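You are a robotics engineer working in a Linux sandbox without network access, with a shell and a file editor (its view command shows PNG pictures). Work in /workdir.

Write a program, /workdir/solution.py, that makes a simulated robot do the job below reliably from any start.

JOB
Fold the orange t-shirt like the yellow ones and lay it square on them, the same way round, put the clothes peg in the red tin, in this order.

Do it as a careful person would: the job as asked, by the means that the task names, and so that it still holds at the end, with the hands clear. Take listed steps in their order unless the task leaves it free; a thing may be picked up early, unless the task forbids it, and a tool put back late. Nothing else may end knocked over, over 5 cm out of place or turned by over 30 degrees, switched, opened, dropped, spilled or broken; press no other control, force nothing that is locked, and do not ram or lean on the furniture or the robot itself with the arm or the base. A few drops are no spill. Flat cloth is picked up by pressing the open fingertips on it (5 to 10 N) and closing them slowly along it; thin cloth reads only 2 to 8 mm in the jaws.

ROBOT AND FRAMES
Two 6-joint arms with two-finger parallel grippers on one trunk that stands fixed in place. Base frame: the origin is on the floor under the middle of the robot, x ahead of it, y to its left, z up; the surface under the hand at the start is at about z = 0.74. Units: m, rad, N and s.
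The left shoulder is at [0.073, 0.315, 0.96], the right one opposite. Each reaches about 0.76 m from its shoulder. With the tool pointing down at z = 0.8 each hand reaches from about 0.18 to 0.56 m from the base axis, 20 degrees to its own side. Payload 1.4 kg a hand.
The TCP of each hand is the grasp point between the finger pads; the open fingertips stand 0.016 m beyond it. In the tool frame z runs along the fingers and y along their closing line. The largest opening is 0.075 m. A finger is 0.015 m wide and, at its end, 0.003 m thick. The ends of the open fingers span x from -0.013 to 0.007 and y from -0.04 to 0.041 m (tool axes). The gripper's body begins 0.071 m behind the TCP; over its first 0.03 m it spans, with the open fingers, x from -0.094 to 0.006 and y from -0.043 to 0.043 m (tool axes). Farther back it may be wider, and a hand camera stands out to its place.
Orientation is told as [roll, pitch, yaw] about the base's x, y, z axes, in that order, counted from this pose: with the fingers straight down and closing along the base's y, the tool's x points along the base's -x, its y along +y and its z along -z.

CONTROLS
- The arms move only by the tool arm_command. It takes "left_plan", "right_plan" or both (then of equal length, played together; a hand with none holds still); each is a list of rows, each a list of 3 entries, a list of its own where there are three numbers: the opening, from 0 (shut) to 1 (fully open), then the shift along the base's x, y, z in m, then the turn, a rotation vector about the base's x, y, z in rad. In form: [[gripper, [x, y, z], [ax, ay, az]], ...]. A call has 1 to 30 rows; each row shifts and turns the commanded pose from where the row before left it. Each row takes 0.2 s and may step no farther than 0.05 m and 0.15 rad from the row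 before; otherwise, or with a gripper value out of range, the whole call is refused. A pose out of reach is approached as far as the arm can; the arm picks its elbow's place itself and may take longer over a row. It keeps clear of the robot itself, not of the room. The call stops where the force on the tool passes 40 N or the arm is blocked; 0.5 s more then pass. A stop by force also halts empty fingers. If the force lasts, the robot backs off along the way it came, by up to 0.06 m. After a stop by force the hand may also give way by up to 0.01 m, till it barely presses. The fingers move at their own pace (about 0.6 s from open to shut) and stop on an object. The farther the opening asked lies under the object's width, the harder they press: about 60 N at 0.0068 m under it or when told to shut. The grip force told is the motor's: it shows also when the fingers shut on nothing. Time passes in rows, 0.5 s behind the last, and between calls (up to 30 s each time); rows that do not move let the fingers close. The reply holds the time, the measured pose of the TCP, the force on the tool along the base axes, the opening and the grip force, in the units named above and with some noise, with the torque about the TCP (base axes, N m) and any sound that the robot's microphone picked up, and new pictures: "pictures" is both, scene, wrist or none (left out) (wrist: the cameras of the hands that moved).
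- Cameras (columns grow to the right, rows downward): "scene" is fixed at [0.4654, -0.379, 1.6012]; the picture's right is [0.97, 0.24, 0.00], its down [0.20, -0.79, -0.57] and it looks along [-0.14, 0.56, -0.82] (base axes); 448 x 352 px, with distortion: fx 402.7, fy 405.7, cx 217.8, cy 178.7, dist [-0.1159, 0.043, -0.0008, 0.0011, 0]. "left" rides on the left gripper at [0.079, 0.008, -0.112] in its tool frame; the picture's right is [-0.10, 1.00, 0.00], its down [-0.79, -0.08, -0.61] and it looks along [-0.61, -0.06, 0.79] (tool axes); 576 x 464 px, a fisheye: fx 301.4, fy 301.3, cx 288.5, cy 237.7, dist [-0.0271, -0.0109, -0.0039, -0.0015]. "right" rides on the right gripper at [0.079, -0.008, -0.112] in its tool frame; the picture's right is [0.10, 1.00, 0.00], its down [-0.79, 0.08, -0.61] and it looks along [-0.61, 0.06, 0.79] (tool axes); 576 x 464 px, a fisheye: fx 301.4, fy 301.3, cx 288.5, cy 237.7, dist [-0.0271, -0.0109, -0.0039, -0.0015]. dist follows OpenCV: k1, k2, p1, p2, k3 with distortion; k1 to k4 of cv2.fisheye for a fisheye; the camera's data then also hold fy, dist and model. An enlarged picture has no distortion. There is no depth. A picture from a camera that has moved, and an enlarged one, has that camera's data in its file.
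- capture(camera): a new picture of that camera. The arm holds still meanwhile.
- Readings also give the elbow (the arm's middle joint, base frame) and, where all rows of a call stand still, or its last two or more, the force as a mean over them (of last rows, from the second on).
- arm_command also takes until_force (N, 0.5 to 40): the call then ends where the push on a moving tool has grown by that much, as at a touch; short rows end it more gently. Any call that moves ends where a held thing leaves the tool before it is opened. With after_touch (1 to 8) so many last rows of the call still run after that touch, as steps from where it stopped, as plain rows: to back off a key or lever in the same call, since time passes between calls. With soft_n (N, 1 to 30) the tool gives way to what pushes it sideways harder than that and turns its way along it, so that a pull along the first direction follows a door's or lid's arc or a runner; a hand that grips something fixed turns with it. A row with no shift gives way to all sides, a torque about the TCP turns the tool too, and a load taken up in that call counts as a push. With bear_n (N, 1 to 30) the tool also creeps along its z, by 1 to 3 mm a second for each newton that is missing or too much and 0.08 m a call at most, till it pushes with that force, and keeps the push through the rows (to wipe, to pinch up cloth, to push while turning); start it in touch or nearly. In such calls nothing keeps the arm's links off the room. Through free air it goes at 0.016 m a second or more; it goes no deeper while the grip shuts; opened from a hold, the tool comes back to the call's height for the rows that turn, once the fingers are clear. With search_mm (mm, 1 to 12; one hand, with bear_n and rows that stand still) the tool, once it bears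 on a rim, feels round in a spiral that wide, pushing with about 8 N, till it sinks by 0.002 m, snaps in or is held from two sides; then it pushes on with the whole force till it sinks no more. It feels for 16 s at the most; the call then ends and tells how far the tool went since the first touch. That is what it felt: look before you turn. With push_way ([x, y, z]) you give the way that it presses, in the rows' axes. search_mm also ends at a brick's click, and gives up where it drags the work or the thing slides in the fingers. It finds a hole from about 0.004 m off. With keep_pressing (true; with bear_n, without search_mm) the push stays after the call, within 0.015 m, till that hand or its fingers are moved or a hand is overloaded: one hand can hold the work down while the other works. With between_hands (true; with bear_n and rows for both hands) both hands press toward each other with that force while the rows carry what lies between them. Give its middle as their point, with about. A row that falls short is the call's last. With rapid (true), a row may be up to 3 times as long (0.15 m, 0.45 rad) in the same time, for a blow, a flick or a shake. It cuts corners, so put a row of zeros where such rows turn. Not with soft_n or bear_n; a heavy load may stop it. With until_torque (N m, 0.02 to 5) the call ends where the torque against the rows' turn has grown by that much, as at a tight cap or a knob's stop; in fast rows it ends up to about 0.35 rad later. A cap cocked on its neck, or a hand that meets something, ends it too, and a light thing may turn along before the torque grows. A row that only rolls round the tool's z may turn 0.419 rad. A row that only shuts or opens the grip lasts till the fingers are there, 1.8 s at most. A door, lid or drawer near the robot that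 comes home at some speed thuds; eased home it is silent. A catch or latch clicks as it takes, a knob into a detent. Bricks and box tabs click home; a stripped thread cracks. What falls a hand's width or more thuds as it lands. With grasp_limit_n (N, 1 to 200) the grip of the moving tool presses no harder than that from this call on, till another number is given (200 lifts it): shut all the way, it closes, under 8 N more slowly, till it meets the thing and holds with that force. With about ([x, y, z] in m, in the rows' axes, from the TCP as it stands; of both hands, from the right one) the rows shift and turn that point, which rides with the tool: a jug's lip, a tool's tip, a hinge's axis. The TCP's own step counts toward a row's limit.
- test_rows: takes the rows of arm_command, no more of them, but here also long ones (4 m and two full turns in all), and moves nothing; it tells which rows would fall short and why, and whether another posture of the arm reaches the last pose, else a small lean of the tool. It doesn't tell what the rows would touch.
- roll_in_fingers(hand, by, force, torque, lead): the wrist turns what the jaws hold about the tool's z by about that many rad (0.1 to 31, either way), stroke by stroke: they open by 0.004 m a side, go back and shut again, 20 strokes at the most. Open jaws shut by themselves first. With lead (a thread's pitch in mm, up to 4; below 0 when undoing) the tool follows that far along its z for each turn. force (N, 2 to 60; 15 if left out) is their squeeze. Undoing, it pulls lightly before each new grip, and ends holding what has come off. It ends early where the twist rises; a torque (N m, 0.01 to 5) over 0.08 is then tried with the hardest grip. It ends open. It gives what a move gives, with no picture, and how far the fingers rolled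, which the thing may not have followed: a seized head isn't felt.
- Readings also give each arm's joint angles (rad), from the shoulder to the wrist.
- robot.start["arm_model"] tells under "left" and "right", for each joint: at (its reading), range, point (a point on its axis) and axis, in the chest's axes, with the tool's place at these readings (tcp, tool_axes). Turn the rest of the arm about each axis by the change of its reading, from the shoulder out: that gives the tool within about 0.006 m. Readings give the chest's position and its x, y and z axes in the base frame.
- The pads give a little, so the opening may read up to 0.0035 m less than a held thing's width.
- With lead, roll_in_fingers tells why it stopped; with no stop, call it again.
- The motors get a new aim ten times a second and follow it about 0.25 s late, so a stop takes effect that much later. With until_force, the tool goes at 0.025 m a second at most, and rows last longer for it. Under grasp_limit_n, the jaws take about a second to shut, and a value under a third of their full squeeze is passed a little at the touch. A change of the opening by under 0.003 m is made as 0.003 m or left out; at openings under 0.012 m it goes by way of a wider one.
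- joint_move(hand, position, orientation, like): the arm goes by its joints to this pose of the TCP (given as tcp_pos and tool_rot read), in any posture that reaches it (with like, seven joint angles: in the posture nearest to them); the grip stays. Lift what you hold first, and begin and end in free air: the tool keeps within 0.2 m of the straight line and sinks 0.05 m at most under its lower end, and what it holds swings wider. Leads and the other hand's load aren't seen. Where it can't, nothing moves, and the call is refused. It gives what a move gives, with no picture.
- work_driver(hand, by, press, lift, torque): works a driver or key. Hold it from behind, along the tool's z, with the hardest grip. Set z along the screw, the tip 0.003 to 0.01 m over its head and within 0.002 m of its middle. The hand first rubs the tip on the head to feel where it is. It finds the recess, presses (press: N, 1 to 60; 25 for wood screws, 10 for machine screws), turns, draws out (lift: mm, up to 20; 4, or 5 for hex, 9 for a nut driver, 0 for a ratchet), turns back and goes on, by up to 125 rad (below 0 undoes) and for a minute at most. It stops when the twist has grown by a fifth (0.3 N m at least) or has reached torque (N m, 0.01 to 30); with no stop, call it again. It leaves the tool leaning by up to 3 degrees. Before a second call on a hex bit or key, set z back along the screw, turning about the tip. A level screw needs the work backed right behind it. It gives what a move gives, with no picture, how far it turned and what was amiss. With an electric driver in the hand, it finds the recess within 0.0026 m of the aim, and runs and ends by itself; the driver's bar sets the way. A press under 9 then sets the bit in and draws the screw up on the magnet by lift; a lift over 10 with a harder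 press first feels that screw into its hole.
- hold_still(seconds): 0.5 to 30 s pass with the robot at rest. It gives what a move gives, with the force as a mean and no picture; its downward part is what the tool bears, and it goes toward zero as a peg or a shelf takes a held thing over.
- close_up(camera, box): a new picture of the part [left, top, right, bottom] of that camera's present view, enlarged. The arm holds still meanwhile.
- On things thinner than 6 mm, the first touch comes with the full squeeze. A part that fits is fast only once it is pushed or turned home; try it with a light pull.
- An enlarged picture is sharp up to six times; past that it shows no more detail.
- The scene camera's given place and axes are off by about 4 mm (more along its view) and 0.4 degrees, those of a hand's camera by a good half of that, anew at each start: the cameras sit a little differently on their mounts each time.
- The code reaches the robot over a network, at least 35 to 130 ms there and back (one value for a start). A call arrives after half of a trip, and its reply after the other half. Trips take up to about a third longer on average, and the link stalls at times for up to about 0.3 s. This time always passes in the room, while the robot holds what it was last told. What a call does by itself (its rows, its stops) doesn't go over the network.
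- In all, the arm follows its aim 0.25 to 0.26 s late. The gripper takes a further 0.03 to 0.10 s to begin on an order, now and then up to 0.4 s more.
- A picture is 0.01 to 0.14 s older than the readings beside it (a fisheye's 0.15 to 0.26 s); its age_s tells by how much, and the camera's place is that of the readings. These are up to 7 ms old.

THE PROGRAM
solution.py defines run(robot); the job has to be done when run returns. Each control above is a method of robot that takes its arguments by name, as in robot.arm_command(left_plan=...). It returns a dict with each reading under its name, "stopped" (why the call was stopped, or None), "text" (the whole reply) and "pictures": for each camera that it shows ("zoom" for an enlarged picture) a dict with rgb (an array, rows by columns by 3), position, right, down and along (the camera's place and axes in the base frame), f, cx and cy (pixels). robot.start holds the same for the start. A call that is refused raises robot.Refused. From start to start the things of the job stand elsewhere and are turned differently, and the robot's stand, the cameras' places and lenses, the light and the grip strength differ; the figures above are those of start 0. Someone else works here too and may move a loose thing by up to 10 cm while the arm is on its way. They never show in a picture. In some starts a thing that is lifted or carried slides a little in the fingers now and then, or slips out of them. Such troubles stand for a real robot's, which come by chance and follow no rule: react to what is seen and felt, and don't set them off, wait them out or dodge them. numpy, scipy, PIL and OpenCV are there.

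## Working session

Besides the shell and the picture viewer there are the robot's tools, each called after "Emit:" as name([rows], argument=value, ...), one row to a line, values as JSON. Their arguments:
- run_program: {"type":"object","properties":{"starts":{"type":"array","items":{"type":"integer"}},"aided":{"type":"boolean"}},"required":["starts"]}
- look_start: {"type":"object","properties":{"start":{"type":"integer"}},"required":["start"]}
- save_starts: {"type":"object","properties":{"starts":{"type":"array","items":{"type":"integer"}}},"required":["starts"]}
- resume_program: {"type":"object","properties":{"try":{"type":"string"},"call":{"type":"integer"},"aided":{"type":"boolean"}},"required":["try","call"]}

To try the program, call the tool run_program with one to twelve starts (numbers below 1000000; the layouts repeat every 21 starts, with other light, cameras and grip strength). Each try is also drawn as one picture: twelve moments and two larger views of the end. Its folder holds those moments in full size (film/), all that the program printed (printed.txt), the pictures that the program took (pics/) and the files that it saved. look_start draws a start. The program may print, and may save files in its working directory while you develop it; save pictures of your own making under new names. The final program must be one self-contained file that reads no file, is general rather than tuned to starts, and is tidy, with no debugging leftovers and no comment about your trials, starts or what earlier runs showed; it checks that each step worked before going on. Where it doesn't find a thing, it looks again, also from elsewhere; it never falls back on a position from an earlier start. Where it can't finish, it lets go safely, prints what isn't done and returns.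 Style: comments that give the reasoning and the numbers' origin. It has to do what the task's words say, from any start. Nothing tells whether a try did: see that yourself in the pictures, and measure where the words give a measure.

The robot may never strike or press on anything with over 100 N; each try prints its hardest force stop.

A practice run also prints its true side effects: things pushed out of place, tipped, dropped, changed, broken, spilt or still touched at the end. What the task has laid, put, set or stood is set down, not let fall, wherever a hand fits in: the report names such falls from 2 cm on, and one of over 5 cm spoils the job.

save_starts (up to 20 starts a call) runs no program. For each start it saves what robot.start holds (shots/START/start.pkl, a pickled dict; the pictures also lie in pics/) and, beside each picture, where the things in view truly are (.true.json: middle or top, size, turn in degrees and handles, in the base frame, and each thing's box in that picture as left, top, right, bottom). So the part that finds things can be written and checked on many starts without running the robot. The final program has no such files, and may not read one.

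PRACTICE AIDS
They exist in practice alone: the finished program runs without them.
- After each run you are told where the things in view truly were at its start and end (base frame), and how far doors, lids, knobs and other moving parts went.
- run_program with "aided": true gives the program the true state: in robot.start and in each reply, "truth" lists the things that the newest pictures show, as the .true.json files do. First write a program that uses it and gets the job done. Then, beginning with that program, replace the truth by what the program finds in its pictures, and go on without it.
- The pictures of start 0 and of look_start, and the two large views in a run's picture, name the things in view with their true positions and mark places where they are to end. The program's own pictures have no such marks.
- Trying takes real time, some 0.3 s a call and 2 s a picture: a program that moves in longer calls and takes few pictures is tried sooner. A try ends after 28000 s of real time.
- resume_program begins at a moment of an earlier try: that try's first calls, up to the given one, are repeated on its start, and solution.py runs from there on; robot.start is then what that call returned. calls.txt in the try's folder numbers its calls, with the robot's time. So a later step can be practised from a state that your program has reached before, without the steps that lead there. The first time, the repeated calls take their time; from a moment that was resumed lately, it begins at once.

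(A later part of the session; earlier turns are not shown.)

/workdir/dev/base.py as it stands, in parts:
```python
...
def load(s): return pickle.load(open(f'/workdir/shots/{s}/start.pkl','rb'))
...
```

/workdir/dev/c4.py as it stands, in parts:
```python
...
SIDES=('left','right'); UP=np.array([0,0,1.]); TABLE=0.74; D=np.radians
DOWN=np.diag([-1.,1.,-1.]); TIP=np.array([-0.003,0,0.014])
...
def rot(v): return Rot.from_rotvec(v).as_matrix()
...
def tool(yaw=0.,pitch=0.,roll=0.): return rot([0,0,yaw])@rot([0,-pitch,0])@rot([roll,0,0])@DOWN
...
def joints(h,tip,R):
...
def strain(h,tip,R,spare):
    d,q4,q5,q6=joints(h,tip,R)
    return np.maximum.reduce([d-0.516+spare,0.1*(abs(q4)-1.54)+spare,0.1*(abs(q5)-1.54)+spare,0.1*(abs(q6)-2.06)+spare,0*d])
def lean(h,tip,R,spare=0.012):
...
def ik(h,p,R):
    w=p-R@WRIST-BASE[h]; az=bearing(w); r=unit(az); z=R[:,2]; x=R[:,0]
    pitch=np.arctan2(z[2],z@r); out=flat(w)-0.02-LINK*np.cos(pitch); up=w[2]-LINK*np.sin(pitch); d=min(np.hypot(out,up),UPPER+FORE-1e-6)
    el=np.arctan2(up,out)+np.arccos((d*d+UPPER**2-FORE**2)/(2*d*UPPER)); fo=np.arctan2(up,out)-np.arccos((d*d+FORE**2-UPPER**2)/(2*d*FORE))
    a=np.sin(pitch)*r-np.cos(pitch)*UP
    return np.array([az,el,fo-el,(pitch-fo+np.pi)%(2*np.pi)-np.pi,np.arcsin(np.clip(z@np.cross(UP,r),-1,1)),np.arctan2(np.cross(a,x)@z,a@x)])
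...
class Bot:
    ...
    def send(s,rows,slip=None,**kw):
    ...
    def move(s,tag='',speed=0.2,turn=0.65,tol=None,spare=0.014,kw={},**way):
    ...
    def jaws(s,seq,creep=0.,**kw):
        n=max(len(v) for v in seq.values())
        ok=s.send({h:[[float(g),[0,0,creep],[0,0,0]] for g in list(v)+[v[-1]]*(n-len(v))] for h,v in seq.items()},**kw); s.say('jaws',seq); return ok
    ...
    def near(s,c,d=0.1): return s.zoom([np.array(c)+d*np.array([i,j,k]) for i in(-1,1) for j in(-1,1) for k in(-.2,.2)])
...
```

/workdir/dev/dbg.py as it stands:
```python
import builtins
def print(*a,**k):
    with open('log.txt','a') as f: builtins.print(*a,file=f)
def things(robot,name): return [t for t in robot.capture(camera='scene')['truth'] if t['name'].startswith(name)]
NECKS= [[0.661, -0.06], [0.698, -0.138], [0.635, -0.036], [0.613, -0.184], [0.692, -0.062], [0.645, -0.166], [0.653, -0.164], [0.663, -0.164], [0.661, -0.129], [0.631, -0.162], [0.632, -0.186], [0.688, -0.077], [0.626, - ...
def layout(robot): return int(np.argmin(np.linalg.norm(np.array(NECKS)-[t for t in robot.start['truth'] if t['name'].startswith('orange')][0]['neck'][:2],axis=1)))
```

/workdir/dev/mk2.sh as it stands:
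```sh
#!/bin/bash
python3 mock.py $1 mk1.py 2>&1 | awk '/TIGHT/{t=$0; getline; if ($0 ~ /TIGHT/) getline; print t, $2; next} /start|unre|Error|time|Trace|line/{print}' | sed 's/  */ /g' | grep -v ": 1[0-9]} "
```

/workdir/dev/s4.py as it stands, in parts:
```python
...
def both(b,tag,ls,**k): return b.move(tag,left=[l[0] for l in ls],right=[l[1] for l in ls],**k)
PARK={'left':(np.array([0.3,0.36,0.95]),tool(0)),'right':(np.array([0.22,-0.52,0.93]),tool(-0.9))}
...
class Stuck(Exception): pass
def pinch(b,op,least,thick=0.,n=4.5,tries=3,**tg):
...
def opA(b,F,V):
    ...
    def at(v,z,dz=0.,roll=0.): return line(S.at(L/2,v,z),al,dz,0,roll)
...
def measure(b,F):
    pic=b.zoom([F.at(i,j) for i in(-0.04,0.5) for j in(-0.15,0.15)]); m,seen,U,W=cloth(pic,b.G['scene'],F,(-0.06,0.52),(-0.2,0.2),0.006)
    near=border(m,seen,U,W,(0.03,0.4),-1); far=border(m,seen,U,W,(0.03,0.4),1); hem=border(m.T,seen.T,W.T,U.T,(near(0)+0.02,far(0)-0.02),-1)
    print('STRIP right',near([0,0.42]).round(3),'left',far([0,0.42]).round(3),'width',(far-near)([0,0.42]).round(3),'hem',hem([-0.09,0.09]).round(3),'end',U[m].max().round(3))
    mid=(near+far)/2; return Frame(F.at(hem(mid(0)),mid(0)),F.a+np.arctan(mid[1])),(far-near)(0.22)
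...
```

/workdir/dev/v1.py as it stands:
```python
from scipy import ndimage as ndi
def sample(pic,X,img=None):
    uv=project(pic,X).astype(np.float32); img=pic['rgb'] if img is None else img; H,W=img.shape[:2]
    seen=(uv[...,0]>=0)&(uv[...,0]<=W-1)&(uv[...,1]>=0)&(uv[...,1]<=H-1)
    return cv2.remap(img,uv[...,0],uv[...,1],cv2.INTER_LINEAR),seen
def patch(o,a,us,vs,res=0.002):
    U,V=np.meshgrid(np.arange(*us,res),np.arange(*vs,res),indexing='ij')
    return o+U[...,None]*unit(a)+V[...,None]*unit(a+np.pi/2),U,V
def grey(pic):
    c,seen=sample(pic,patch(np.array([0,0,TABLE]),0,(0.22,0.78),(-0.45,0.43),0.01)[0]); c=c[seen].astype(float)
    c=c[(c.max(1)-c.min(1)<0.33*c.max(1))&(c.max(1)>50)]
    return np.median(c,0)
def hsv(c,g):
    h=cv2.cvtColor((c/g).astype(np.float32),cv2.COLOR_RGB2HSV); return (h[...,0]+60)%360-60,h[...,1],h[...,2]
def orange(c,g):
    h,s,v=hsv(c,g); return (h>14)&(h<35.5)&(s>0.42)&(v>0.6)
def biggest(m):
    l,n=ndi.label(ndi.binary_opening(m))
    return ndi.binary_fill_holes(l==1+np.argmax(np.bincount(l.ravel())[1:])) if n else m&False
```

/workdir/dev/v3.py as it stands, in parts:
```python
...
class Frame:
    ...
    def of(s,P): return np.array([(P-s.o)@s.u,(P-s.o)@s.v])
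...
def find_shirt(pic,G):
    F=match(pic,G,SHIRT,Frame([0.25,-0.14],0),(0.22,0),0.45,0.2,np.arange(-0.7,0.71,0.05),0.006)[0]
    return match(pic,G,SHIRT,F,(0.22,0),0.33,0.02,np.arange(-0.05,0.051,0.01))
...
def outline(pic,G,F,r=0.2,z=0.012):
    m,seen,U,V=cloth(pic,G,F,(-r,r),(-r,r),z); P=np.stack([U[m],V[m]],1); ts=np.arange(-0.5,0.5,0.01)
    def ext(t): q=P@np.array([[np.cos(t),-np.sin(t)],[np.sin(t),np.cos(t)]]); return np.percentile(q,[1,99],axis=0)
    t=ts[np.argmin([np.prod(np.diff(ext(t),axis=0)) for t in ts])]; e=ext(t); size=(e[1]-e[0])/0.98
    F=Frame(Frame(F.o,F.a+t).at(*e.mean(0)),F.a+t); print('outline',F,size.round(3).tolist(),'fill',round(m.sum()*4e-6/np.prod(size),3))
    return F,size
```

View /workdir/dev/o.png

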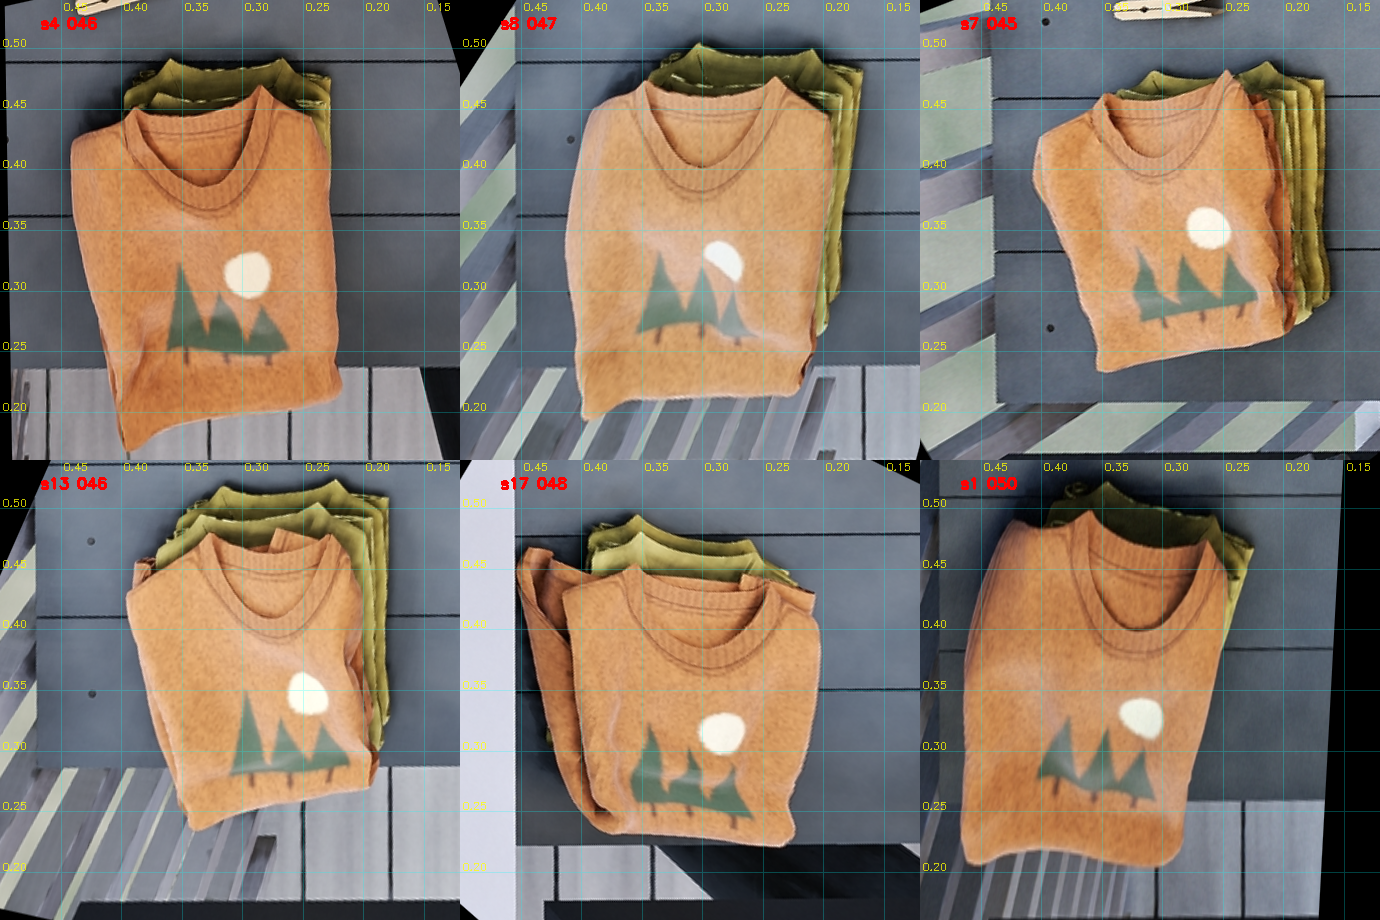

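```bash
cd /workdir/dev; cat f2.py o12.py | head -70; python3 -c "
from base import *
from c4 import *
s=load(0)
for j in s['arm_model']['left']['joints'] if isinstance(s['arm_model']['left'],dict) and 'joints' in s['arm_model']['left'] else s['arm_model']['left']: print(j)
R=Rot.from_euler('xyz',D([32,18,-89])).as_matrix()@DOWN
print(joints('left',np.array([.282,.419,.816]),R), ik('left',np.array([.282,.419,.816])-R@TIP,R))
"
```

```text
from base import load,truth
from c3 import *
import cmodel
CP=np.load('/workdir/dev/cpar.npy')
def conf(h,tip,R):
    "joint points from the closed form"
    p=tip-R@TIP; W=p-R@np.array([0.044,0,0.1663]); w=W-BASE[h]; az=bearing(w); r=unit(az); n=np.cross(UP,r); z=R[:,2]
    e=z-(z@n)*n; e/=np.linalg.norm(e); a5=np.cross(e,n); P4=W-0.074*e; S=BASE[h]+0.02*r; d=P4-S; L=np.linalg.norm(d)
    el=np.arctan2(d[2],d@r)+np.arccos(np.clip((L*L+0.264**2-0.2522**2)/(2*L*0.264),-1,1)); E=S+0.264*(np.cos(el)*r+np.sin(el)*UP)
    sg=1 if h=='left' else -1
    return p,R,np.array([BASE[h]-0.041*UP,S,E,P4,W+0.0394*a5,W+0.0353*z]),np.array([UP,n,n,n,sg*a5,z])
def clear(**c):
    cf={}; e={}
    for h,(tip,R) in c.items():
        R,e[h]=lean(h,np.array(tip,float),R); cf[h]=[np.array(a)[None] for a in conf(h,np.array(tip,float),R)]
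    o,S=cmodel.dists(CP,cf,np.zeros(1)); o={k[0]:int(round(float(v[0])*1000)) for k,v in o.items()}
    for h in c:
        o['t'+h[0]]=int(np.degrees(np.arccos(np.clip(-cf[h][1][0][2,2],-1,1))))
        if e[h]>-0.004: o['X'+h[0]]=int(e[h]*1000)
    return o
def fmt(o): return ' '.join(f'{k}{v}' for k,v in o.items())
def pile(s):
    t=max([x for x in truth(s) if x['name'].startswith('folded')],key=lambda x:x['centre'][2]); return np.array(t['centre'][:2]+[0.782]),D(t['yaw']+90)
from f2 import *
import c4,itertools
exec(open('v1.py').read()); exec(open('v3.py').read())
def batch(L,Rr):
    cf={}; ok=1
    for h,c in (('left',L),('right',Rr)):
        cs=[conf(h,*x) for x in c]; cf[h]=[np.array([k[i] for k in cs]) for i in range(4)]; ok=ok*np.array([strain(h,*x,0.008)<=0 for x in c])
    o,_=cmodel.dists(CP,cf,np.zeros(len(L))+0.1); return np.where(ok,np.minimum.reduce(list(o.values())),-1),o
if __name__=='__main__':
    F=Frame([0.25,0.015],D(-18))
    for pv in (0.052,0.062):
        print('pinch pv',pv,[(tl,tr,int(1000*batch([(F.at(0.216,pv,0.005),tool(F.a-np.pi/2,D(tl)))],[(F.at(0.216,-pv,0.005),tool(F.a+np.pi/2,D(tr)))])[0][0])) for tl in (25,30,35,40) for tr in (35,40)])
    C=list(itertools.product((0,20,40,60),(0,10),(0,15,30),(-15,0,15,30),(45,55,65),(0,20)))
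    res=[]
    for n in range(21):
        c,a=pile(n); T=Frame(c,a); cs=[]
        for u,z in ((-0.09,0.067),(-0.095,0.11)):
            cs.append(batch([(T.at(u,0.058,z),rot(T.v*D(o))@tool(a+D(tw-90),D(tl))) for tw,tl,o,*_ in C],[(T.at(u,-0.058,z),rot(T.v*D(o))@tool(a+D(90+tw),D(tr))) for *_,tw,tr,o in C])[0])
        r=np.min(cs,0); res.append(r); cost=np.array([abs(c[0])+abs(c[3])+c[1]+0.5*c[2]+0.5*c[5]+0.3*c[4] for c in C])+1e4*np.maximum(0.02-r,0)
        i=cost.argmin(); print(n,T,C[i],int(r[i]*1000))
    res=np.array(res)
    for i in np.argsort(-np.percentile(res,15,axis=0))[:4]: print(C[i],(res[:,i]*1000).astype(int).tolist())
at
range
point
axis
slides
tcp
tool_axes
(np.float64(0.08445462229149282), np.float64(-0.21515073498489856), np.float64(0.14000575245284974), np.float64(1.9273563312718394)) [ 0.23841435  1.88902813 -2.81606554 -0.02484927  0.14000575  1.92735633]
```

```bash
cd /workdir/dev; python3 -c "
from base import *
from c4 import *
s=load(0); m=s['arm_model']['left']
print(m['at'],m['range'],m['slides']); 
L=s; R=Rot.from_euler('xyz',L['left_tool_rot']).as_matrix()@DOWN
print(ik('left',np.array(L['left_tcp_pos']),R))
for e in (2.6,2.7,2.75,2.816): print(e,np.sqrt(UPPER**2+FORE**2+2*UPPER*FORE*np.cos(e)))
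"
```

```text
[-0.83776, 0.39794, 0.0, 1.45648, 1.26746, 1.58947, -0.81926] [[-2.58309, 3.01942], [-1.53589, 2.05949], [0.0, 0.0], [0.03491, 3.05433], [-1.53589, 1.53589], [0.03491, 3.10669], [-2.05949, 2.05949]] [False, False, False, False, False, False, False]
[ 0.83774852  1.17325154 -1.21724845 -1.50634876  0.01912647  0.81894411]
2.6 0.13855021681464666
2.7 0.1136360288534447
2.75 0.10109033770591208
2.816 0.08447114669416475
```

```bash
cd /workdir/dev; sed -i 's/return np.maximum.reduce(\[d-0.516+spare,/return np.maximum.reduce([d-0.516+spare,0.1+spare-d,/' c4.py
python3 - <<'E'
s=open('s4.py').read()
s=s[:s.index('def opB')]
s+='''def hand(h,Q,u,v,z,tilt,roll=0.,twist=0.):
    sg=1 if h=='left' else -1; P=Q.at(u,sg*v,z)
    tw,ro,ti=[D(x).ravel() for x in np.meshgrid(np.arange(-10,71,2.),np.arange(-20,31,2.5),np.arange(0,1 if sg>0 else 31,2.))]
    R=rot((D(roll)+ro)[:,None]*Q.v)@rot((Q.a+D(twist)-sg*(np.pi/2-tw))[:,None]*UP)@rot((D(tilt)+ti)[:,None]*[0,-1,0])@DOWN
    i=np.argmin(tw**2+0.4*ro**2+0.6*ti**2+1e3*strain(h,P,R,0.016))
    return P,R[i]
def pair(Q,u,v,z,tl,tr,roll=0.,rr=None): return hand('left',Q,u,v,z,tl,roll),hand('right',Q,u,v,z,tr,roll if rr is None else rr)
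def opB(b,F,w,V):
    pv=max(0.054,w/2-0.036); uf=0.222; op=V['op']; b.grip={h:op for h in SIDES}; hl=V['hl']; hv=pv+V['pull']
    both(b,'go',[pair(F,uf,0.12,0.12,38,40),pair(F,uf,pv,0.06,38,40)],speed=0.22)
    l,r=pair(F,uf,pv,0,38,40); pinch(b,op,0.005,thick=0.005,tries=1,left=l,right=r)
    T=Frame((0.42,-0.03),D(-6)); h0=0.24-op*0.03; ro=V['roll']
    both(b,'lift',[pair(F,uf+0.02,hv,0.08,(38+hl)/2,(40+hl)/2),pair(T,0.12,hv,h0+0.01,hl,hl,ro/3)],speed=0.1); b.near(T.at(0.12,0,0.11),0.17)
    end=-0.1145+op*0.025
    both(b,'lay',[pair(T,0.08,hv,h0-0.03,hl,hl,ro/2),pair(T,0.0,hv,0.1,hl,hl,ro/2),pair(T,end+0.02,hv,0.04,42,42,ro),pair(T,end,hv,0.018,38,38,ro)],speed=0.08)
    b.jaws({h:[0.3,0.35] for h in SIDES})
    both(b,'off',[pair(T,end-0.025,hv+0.01,0.035,38,38,ro*0.8),pair(T,end-0.02,hv+0.03,0.1,38,38,ro/2)],speed=0.1)
    b.move('away',speed=0.22,right=[(np.array([0.3,-0.25,0.92]),tool(0.5)),PARK['right']],left=[(np.array([0.3,0.2,0.93]),tool(-0.8)),PARK['left']])
    pic=b.near(T.at(0,0,0.0),0.17); Q,sz=outline(pic,b.G['scene'],T,z=0.01); print('PACKET',T.of(Q.o).round(3),round(np.degrees(Q.a-T.a)),sz.round(3))
    return Q,sz
def opC(b,Q,sz,T,V):
    pv=0.06; tail=V['tail']; uf=sz[0]/2-tail; op=V['op2']; b.grip={h:op for h in SIDES}; top=0.042; hv=pv+0.003
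    both(b,'go',[pair(Q,uf,0.12,0.12,32,42),pair(Q,uf,pv,0.06,32,42)],speed=0.22)
    l,r=pair(Q,uf,pv,0,32,42); pinch(b,op,0.005,thick=0.01,tries=1,left=l,right=r)
    L=sz[0]-tail-(op*0.075-0.014)/2+0.007; H=top+L+0.035
    both(b,'lift',[pair(Q,uf-0.02,hv,0.08,32,42),pair(Q,uf-0.06,hv,H,32,42)],speed=0.1); b.near(Q.at(uf-0.06,0,0.15),0.17)
    u0=-sz[0]/2+0.012; u1=u0+L+V['drag']
    both(b,'carry',[pair(T,-0.03,hv,H,32,50,10),pair(T,u0,hv,H,32,50,20)],speed=0.15); b.near(T.at(-0.06,0,0.14),0.17)
    both(b,'lay',[pair(T,u0,hv,top+L,32,50,20),pair(T,u0+0.03,hv,top+L-0.02,32,50,15),pair(T,u0+0.09,hv,top+0.095,22,52,5),pair(T,u1-0.02,hv,top+0.05,10,56),pair(T,u1,hv,top+V['zr'],3,58)],speed=0.08); b.near(T.at(0,0,0.05),0.17)
    b.send({h:[[g,(0.005*T.u*V['spread']).tolist(),[0,0,0]] for g in np.linspace(0.3,0.8,4)] for h in SIDES})
    u1+=0.02*V['spread']
    both(b,'off',[pair(T,u1,hv,top+0.07,3,58),pair(T,u1,hv+0.02,top+0.15,10,58)],speed=0.1)
    b.move('away',speed=0.22,right=[(np.array([0.3,-0.2,0.95]),tool(0.5)),PARK['right']],left=[(np.array([0.3,0.3,0.99]),tool(-1.2)),(np.array([0.27,0.02,0.99]),tool(-1.2))])
    pic=b.near(T.at(0,0,0.045),0.17); Q,sz=outline(pic,b.G['scene'],T,z=0.01+top); print('FINAL',T.of(Q.o).round(3),round(np.degrees(Q.a-T.a)),sz.round(3))
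'''
open('s5.py','w').write(s)
E
cat > e16.py <<'E'
def run(robot):
    b=Bot(robot); lay=layout(robot); k=[1,3,4,6,8,11,13,17,19,7,9,2].index(lay) if lay in [1,3,4,6,8,11,13,17,19,7,9,2] else lay; b.G={c:grey(p) for c,p in robot.start['pictures'].items()}
    V=dict(v0=0.09,hr=0.165,op=[0.8,1.][k%2],hl=[42,55,68][k%3],pull=0.004,roll=[-25,-40][k//6%2],op2=[1.,0.8][k//2%2],tail=[0.053,0.045][k//3%2],drag=0.005,zr=[0.012,0.025][k%2],spread=[1,0][k%2]); print(V)
    t=max([t for t in robot.start['truth'] if t['name'].startswith('folded')],key=lambda t:t['centre'][2]); T=Frame(t['centre'],D(t['yaw']+90))
    try:
        F=opA(b,find_shirt(b.cam,b.G['scene'])[0],V); F,w=measure(b,F)
        print('corners',[F.of(np.array(p)).round(3).tolist() for t in things(robot,'orange') for p in t['own_corners']+[t['neck']]])
        Q,sz=opB(b,F,w,V)
        print('corners',[Q.of(np.array(p)).round(3).tolist() for t in things(robot,'orange') for p in t['own_corners']+[t['neck']]],[t['top_z'] for t in things(robot,'orange')])
        opC(b,Q,sz,T,V)
        print('corners',[T.of(np.array(p)).round(3).tolist() for t in things(robot,'orange') for p in t['own_corners']+[t['neck']]],[t['top_z'] for t in things(robot,'orange')])
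    except Stuck as e: print('STUCK',e)
E
./mk.sh c4.py dbg.py v1.py v3.py s5.py e16.py; time ./mk2.sh 1,3,4,6,8,11,13,17,19,7,9,2,0,5,10,12,14,15,16,18,20
```

```text
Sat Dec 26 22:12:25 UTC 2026
== start 1
 TIGHT {'arms': 4} [[0.48, 0.01, 0.81], [0.44, -0.11, 0.81]] go
 TIGHT {'arms': 5} [[0.48, 0.01, 0.77], [0.44, -0.11, 0.77]] above
 TIGHT {'arms': 5} [[0.47, 0.02, 0.74], [0.42, -0.12, 0.74]] press
 TIGHT {'arms': 5} [[0.48, 0.01, 0.77], [0.44, -0.11, 0.77]] up
 TIGHT {'arms': 5} [[0.54, 0.03, 0.97], [0.53, -0.11, 0.97]] lift
 TIGHT {'arms': 9} [[0.33, 0.05, 0.77], [0.31, -0.09, 0.77]] lay
 TIGHT {'arms': 9} [[0.33, 0.05, 0.77], [0.31, -0.09, 0.77]] jaws
time 100 calls 43 pics 7
== start 3
 TIGHT {'arms': 5} [[0.21, -0.09, 0.77], [0.57, -0.09, 0.77]] above
 TIGHT {'arms': 7} [[0.21, -0.09, 0.77], [0.57, -0.09, 0.77]] up
 TIGHT {'arms': 4} [[0.48, 0.01, 0.81], [0.44, -0.11, 0.81]] go
 TIGHT {'arms': 5} [[0.48, 0.01, 0.77], [0.44, -0.11, 0.77]] above
 TIGHT {'arms': 5} [[0.47, 0.02, 0.74], [0.42, -0.12, 0.74]] press
 TIGHT {'arms': 5} [[0.48, 0.01, 0.77], [0.44, -0.11, 0.77]] up
 TIGHT {'arms': 9} [[0.33, 0.05, 0.77], [0.32, -0.09, 0.77]] lay
 TIGHT {'arms': 9} [[0.33, 0.05, 0.77], [0.32, -0.09, 0.77]] jaws
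 TIGHT {'left': -1} [[0.33, 0.35, 0.82], [0.36, 0.21, 0.81]] lay
time 102 calls 42 pics 6
== start 4
 TIGHT {'arms': 4} [[0.48, 0.01, 0.81], [0.44, -0.11, 0.81]] go
 TIGHT {'arms': 5} [[0.48, 0.01, 0.77], [0.44, -0.11, 0.77]] above
 TIGHT {'arms': 5} [[0.47, 0.02, 0.74], [0.42, -0.12, 0.74]] press
 TIGHT {'arms': 5} [[0.48, 0.01, 0.77], [0.44, -0.11, 0.77]] up
 TIGHT {'arms': 9} [[0.33, 0.05, 0.77], [0.31, -0.09, 0.77]] lay
 TIGHT {'arms': 9} [[0.33, 0.05, 0.77], [0.31, -0.09, 0.77]] jaws
time 101 calls 43 pics 7
== start 6
 TIGHT {'arms': 4} [[0.48, 0.01, 0.81], [0.44, -0.11, 0.81]] go
 TIGHT {'arms': 5} [[0.48, 0.01, 0.77], [0.44, -0.11, 0.77]] above
 TIGHT {'arms': 5} [[0.47, 0.02, 0.74], [0.42, -0.12, 0.74]] press
 TIGHT {'arms': 5} [[0.48, 0.01, 0.77], [0.44, -0.11, 0.77]] up
 TIGHT {'arms': 5} [[0.55, 0.03, 0.97], [0.53, -0.11, 0.97]] lift
 TIGHT {'arms': 9} [[0.33, 0.05, 0.77], [0.32, -0.09, 0.77]] lay
 TIGHT {'arms': 9} [[0.33, 0.05, 0.77], [0.32, -0.09, 0.77]] jaws
 TIGHT {'left': 9} [[0.36, 0.36, 0.82], [0.38, 0.22, 0.81]] lay
time 101 calls 42 pics 6
== start 8
 TIGHT {'arms': 4} [[0.48, 0.01, 0.81], [0.44, -0.11, 0.81]] go
 TIGHT {'arms': 5} [[0.48, 0.01, 0.77], [0.44, -0.11, 0.77]] above
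 TIGHT {'arms': 5} [[0.47, 0.02, 0.74], [0.42, -0.12, 0.74]] press
 TIGHT {'arms': 5} [[0.48, 0.01, 0.77], [0.44, -0.11, 0.77]] up
 TIGHT {'arms': 9} [[0.33, 0.05, 0.77], [0.31, -0.09, 0.77]] lay
 TIGHT {'arms': 9} [[0.33, 0.05, 0.77], [0.31, -0.09, 0.77]] jaws
time 100 calls 42 pics 6
== start 11
 TIGHT {'arms': 2} [[0.28, -0.16, 0.77], [0.6, -0.02, 0.77]] above
 TIGHT {'arms': 4} [[0.48, 0.01, 0.81], [0.44, -0.11, 0.81]] go
 TIGHT {'arms': 5} [[0.48, 0.01, 0.77], [0.44, -0.11, 0.77]] above
 TIGHT {'arms': 5} [[0.47, 0.02, 0.74], [0.42, -0.12, 0.74]] press
 TIGHT {'arms': 5} [[0.48, 0.01, 0.77], [0.44, -0.11, 0.77]] up
 TIGHT {'arms': 9} [[0.33, 0.05, 0.77], [0.32, -0.09, 0.77]] lay
 TIGHT {'arms': 9} [[0.33, 0.05, 0.77], [0.32, -0.09, 0.77]] jaws
time 102 calls 43 pics 7
== start 13
 TIGHT {'arms': 4} [[0.48, 0.01, 0.81], [0.44, -0.11, 0.81]] go
 TIGHT {'arms': 5} [[0.48, 0.01, 0.77], [0.44, -0.11, 0.77]] above
 TIGHT {'arms': 5} [[0.47, 0.02, 0.74], [0.42, -0.12, 0.74]] press
 TIGHT {'arms': 5} [[0.48, 0.01, 0.77], [0.44, -0.11, 0.77]] up
 TIGHT {'arms': 5} [[0.54, 0.03, 0.97], [0.53, -0.11, 0.97]] lift
 TIGHT {'arms': 9} [[0.33, 0.05, 0.76], [0.31, -0.09, 0.76]] lay
 TIGHT {'arms': 9} [[0.33, 0.05, 0.76], [0.31, -0.09, 0.76]] jaws
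time 100 calls 43 pics 7
== start 17
 TIGHT {'arms': 4} [[0.48, 0.01, 0.81], [0.44, -0.11, 0.81]] go
 TIGHT {'arms': 5} [[0.48, 0.01, 0.77], [0.44, -0.11, 0.77]] above
 TIGHT {'arms': 5} [[0.47, 0.02, 0.74], [0.42, -0.12, 0.74]] press
 TIGHT {'arms': 5} [[0.48, 0.01, 0.77], [0.44, -0.11, 0.77]] up
 TIGHT {'arms': 9} [[0.33, 0.05, 0.77], [0.32, -0.09, 0.76]] lay
 TIGHT {'arms': 9} [[0.33, 0.05, 0.77], [0.32, -0.09, 0.76]] jaws
time 101 calls 43 pics 7
== start 19
 TIGHT {'arms': 8} [[0.25, -0.13, 0.77], [0.58, 0.01, 0.77]] above
 TIGHT {'arms': 4} [[0.48, 0.01, 0.81], [0.44, -0.11, 0.81]] go
 TIGHT {'arms': 5} [[0.48, 0.01, 0.77], [0.44, -0.11, 0.77]] above
 TIGHT {'arms': 5} [[0.47, 0.02, 0.74], [0.42, -0.12, 0.74]] press
 TIGHT {'arms': 5} [[0.48, 0.01, 0.77], [0.44, -0.11, 0.77]] up
 TIGHT {'arms': 9} [[0.33, 0.05, 0.76], [0.31, -0.09, 0.76]] lay
 TIGHT {'arms': 9} [[0.33, 0.05, 0.76], [0.31, -0.09, 0.76]] jaws
time 101 calls 43 pics 7
== start 7
 TIGHT {'arms': 4} [[0.48, 0.01, 0.81], [0.44, -0.11, 0.81]] go
 TIGHT {'arms': 5} [[0.48, 0.01, 0.77], [0.44, -0.11, 0.77]] above
 TIGHT {'arms': 5} [[0.47, 0.02, 0.74], [0.42, -0.12, 0.74]] press
 TIGHT {'arms': 5} [[0.48, 0.01, 0.77], [0.44, -0.11, 0.77]] up
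 TIGHT {'arms': 5} [[0.55, 0.03, 0.97], [0.53, -0.11, 0.97]] lift
 TIGHT {'arms': 9} [[0.33, 0.05, 0.76], [0.32, -0.09, 0.76]] lay
 TIGHT {'arms': 9} [[0.33, 0.05, 0.76], [0.32, -0.09, 0.76]] jaws
time 101 calls 42 pics 6
== start 9
 TIGHT {'arms': 5} [[0.22, -0.08, 0.77], [0.58, -0.07, 0.77]] above
 TIGHT {'arms': 4} [[0.48, 0.01, 0.81], [0.44, -0.11, 0.81]] go
 TIGHT {'arms': 5} [[0.48, 0.01, 0.77], [0.44, -0.11, 0.77]] above
 TIGHT {'arms': 5} [[0.47, 0.02, 0.74], [0.42, -0.12, 0.74]] press
 TIGHT {'arms': 5} [[0.48, 0.01, 0.77], [0.44, -0.11, 0.77]] up
 TIGHT {'arms': 9} [[0.33, 0.05, 0.77], [0.31, -0.09, 0.76]] lay
 TIGHT {'arms': 9} [[0.33, 0.05, 0.77], [0.31, -0.09, 0.76]] jaws
time 102 calls 42 pics 6
== start 2
 TIGHT {'arms': 9} [[0.22, -0.06, 0.77], [0.56, 0.03, 0.77]] above
 TIGHT {'arms': 4} [[0.48, 0.01, 0.81], [0.44, -0.11, 0.81]] go
 TIGHT {'arms': 5} [[0.48, 0.01, 0.77], [0.44, -0.11, 0.77]] above
 TIGHT {'arms': 5} [[0.47, 0.02, 0.74], [0.42, -0.12, 0.74]] press
 TIGHT {'arms': 5} [[0.48, 0.01, 0.77], [0.44, -0.11, 0.77]] up
 TIGHT {'arms': 9} [[0.33, 0.05, 0.76], [0.32, -0.09, 0.76]] lay
 TIGHT {'arms': 9} [[0.33, 0.05, 0.76], [0.32, -0.09, 0.76]] jaws
time 101 calls 42 pics 6
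== start 0
 TIGHT {'arms': 4} [[0.48, 0.01, 0.81], [0.44, -0.11, 0.81]] go
 TIGHT {'arms': 5} [[0.48, 0.01, 0.77], [0.44, -0.11, 0.77]] above
 TIGHT {'arms': 5} [[0.47, 0.02, 0.74], [0.42, -0.12, 0.74]] press
 TIGHT {'arms': 5} [[0.48, 0.01, 0.77], [0.44, -0.11, 0.77]] up
 TIGHT {'arms': 5} [[0.54, 0.03, 0.97], [0.53, -0.11, 0.97]] lift
 TIGHT {'arms': 9} [[0.33, 0.05, 0.77], [0.31, -0.09, 0.77]] lay
 TIGHT {'arms': 9} [[0.33, 0.05, 0.77], [0.31, -0.09, 0.77]] jaws
time 103 calls 43 pics 7
== start 5
 TIGHT {'arms': 1} [[0.23, -0.16, 0.77], [0.58, -0.09, 0.77]] above
 TIGHT {'arms': 4} [[0.48, 0.01, 0.81], [0.44, -0.11, 0.81]] go
 TIGHT {'arms': 5} [[0.48, 0.01, 0.77], [0.44, -0.11, 0.77]] above
 TIGHT {'arms': 5} [[0.47, 0.02, 0.74], [0.42, -0.12, 0.74]] press
 TIGHT {'arms': 5} [[0.48, 0.01, 0.77], [0.44, -0.11, 0.77]] up
 TIGHT {'arms': 9} [[0.33, 0.05, 0.77], [0.32, -0.09, 0.77]] lay
 TIGHT {'arms': 9} [[0.33, 0.05, 0.77], [0.32, -0.09, 0.77]] jaws
time 103 calls 42 pics 6
== start 10
 TIGHT {'arms': 0} [[0.21, -0.14, 0.77], [0.57, -0.11, 0.77]] above
 TIGHT {'arms': 9} [[0.21, -0.14, 0.77], [0.55, -0.11, 0.73]] jaws
 TIGHT {'arms': 9} [[0.21, -0.14, 0.77], [0.57, -0.11, 0.77]] up
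 TIGHT {'arms': 4} [[0.48, 0.01, 0.81], [0.44, -0.11, 0.81]] go
 TIGHT {'arms': 5} [[0.48, 0.01, 0.77], [0.44, -0.11, 0.77]] above
 TIGHT {'arms': 5} [[0.47, 0.02, 0.74], [0.42, -0.12, 0.74]] press
 TIGHT {'arms': 5} [[0.48, 0.01, 0.77], [0.44, -0.11, 0.77]] up
 TIGHT {'arms': 9} [[0.33, 0.05, 0.77], [0.31, -0.09, 0.76]] lay
 TIGHT {'arms': 9} [[0.33, 0.05, 0.77], [0.31, -0.09, 0.76]] jaws
time 100 calls 42 pics 6
== start 12
 TIGHT {'arms': 2} [[0.22, -0.12, 0.77], [0.58, -0.14, 0.77]] above
 TIGHT {'arms': 4} [[0.48, 0.01, 0.81], [0.44, -0.11, 0.81]] go
 TIGHT {'arms': 5} [[0.48, 0.01, 0.77], [0.44, -0.11, 0.77]] above
 TIGHT {'arms': 5} [[0.47, 0.02, 0.74], [0.42, -0.12, 0.74]] press
 TIGHT {'arms': 5} [[0.48, 0.01, 0.77], [0.44, -0.11, 0.77]] up
 TIGHT {'arms': 5} [[0.54, 0.03, 0.97], [0.53, -0.11, 0.97]] lift
 TIGHT {'arms': 9} [[0.33, 0.05, 0.77], [0.31, -0.09, 0.77]] lay
 TIGHT {'arms': 9} [[0.33, 0.05, 0.77], [0.31, -0.09, 0.77]] jaws
 TIGHT {'left': 8} [[0.34, 0.36, 0.81], [0.34, 0.22, 0.8]] lay
time 101 calls 42 pics 6
== start 14
 TIGHT {'arms': 2} [[0.22, -0.08, 0.77], [0.57, -0.02, 0.77]] above
 TIGHT {'arms': 4} [[0.48, 0.01, 0.81], [0.44, -0.11, 0.81]] go
 TIGHT {'arms': 5} [[0.48, 0.01, 0.77], [0.44, -0.11, 0.77]] above
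 TIGHT {'arms': 5} [[0.47, 0.02, 0.74], [0.42, -0.12, 0.74]] press
 TIGHT {'arms': 5} [[0.48, 0.01, 0.77], [0.44, -0.11, 0.77]] up
 TIGHT {'arms': 9} [[0.33, 0.05, 0.77], [0.31, -0.09, 0.77]] lay
 TIGHT {'arms': 9} [[0.33, 0.05, 0.77], [0.31, -0.09, 0.77]] jaws
 TIGHT {'left': 4} [[0.32, 0.39, 0.81], [0.35, 0.25, 0.8]] lay
time 102 calls 42 pics 6
== start 15
 TIGHT {'arms': 4} [[0.48, 0.01, 0.81], [0.44, -0.11, 0.81]] go
 TIGHT {'arms': 5} [[0.48, 0.01, 0.77], [0.44, -0.11, 0.77]] above
 TIGHT {'arms': 5} [[0.47, 0.02, 0.74], [0.42, -0.12, 0.74]] press
 TIGHT {'arms': 5} [[0.48, 0.01, 0.77], [0.44, -0.11, 0.77]] up
 TIGHT {'arms': 5} [[0.55, 0.03, 0.97], [0.53, -0.11, 0.97]] lift
 TIGHT {'arms': 9} [[0.33, 0.05, 0.77], [0.32, -0.09, 0.77]] lay
 TIGHT {'arms': 9} [[0.33, 0.05, 0.77], [0.32, -0.09, 0.77]] jaws
time 101 calls 42 pics 6
== start 16
 TIGHT {'arms': 4} [[0.48, 0.01, 0.81], [0.44, -0.11, 0.81]] go
 TIGHT {'arms': 5} [[0.48, 0.01, 0.77], [0.44, -0.11, 0.77]] above
 TIGHT {'arms': 5} [[0.47, 0.02, 0.74], [0.42, -0.12, 0.74]] press
 TIGHT {'arms': 5} [[0.48, 0.01, 0.77], [0.44, -0.11, 0.77]] up
 TIGHT {'arms': 9} [[0.33, 0.05, 0.77], [0.31, -0.09, 0.77]] lay
 TIGHT {'arms': 9} [[0.33, 0.05, 0.77], [0.31, -0.09, 0.77]] jaws
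 TIGHT {'arms': 5} [[0.17, 0.49, 0.98], [0.18, 0.35, 0.98]] carry
 TIGHT {'arms': -1} [[0.34, 0.5, 0.81], [0.34, 0.35, 0.8]] lay
time 103 calls 43 pics 7
== start 18
 TIGHT {'arms': 4} [[0.48, 0.01, 0.81], [0.44, -0.11, 0.81]] go
 TIGHT {'arms': 5} [[0.48, 0.01, 0.77], [0.44, -0.11, 0.77]] above
 TIGHT {'arms': 5} [[0.47, 0.02, 0.74], [0.42, -0.12, 0.74]] press
 TIGHT {'arms': 5} [[0.48, 0.01, 0.77], [0.44, -0.11, 0.77]] up
 TIGHT {'arms': 5} [[0.54, 0.03, 0.97], [0.53, -0.11, 0.97]] lift
 TIGHT {'arms': 9} [[0.33, 0.05, 0.76], [0.31, -0.09, 0.76]] lay
 TIGHT {'arms': 9} [[0.33, 0.05, 0.76], [0.31, -0.09, 0.76]] jaws
time 101 calls 42 pics 6
== start 20
 TIGHT {'arms': 4} [[0.22, -0.01, 0.77], [0.57, 0.06, 0.77]] above
 TIGHT {'arms': 4} [[0.48, 0.01, 0.81], [0.44, -0.11, 0.81]] go
 TIGHT {'arms': 5} [[0.48, 0.01, 0.77], [0.44, -0.11, 0.77]] above
 TIGHT {'arms': 5} [[0.47, 0.02, 0.74], [0.42, -0.12, 0.74]] press
 TIGHT {'arms': 5} [[0.48, 0.01, 0.77], [0.44, -0.11, 0.77]] up
 TIGHT {'arms': 9} [[0.33, 0.05, 0.76], [0.31, -0.09, 0.76]] lay
 TIGHT {'arms': 9} [[0.33, 0.05, 0.76], [0.31, -0.09, 0.76]] jaws
time 103 calls 42 pics 6
real	0m23.418s
user	0m23.172s
sys	0m0.665s
```

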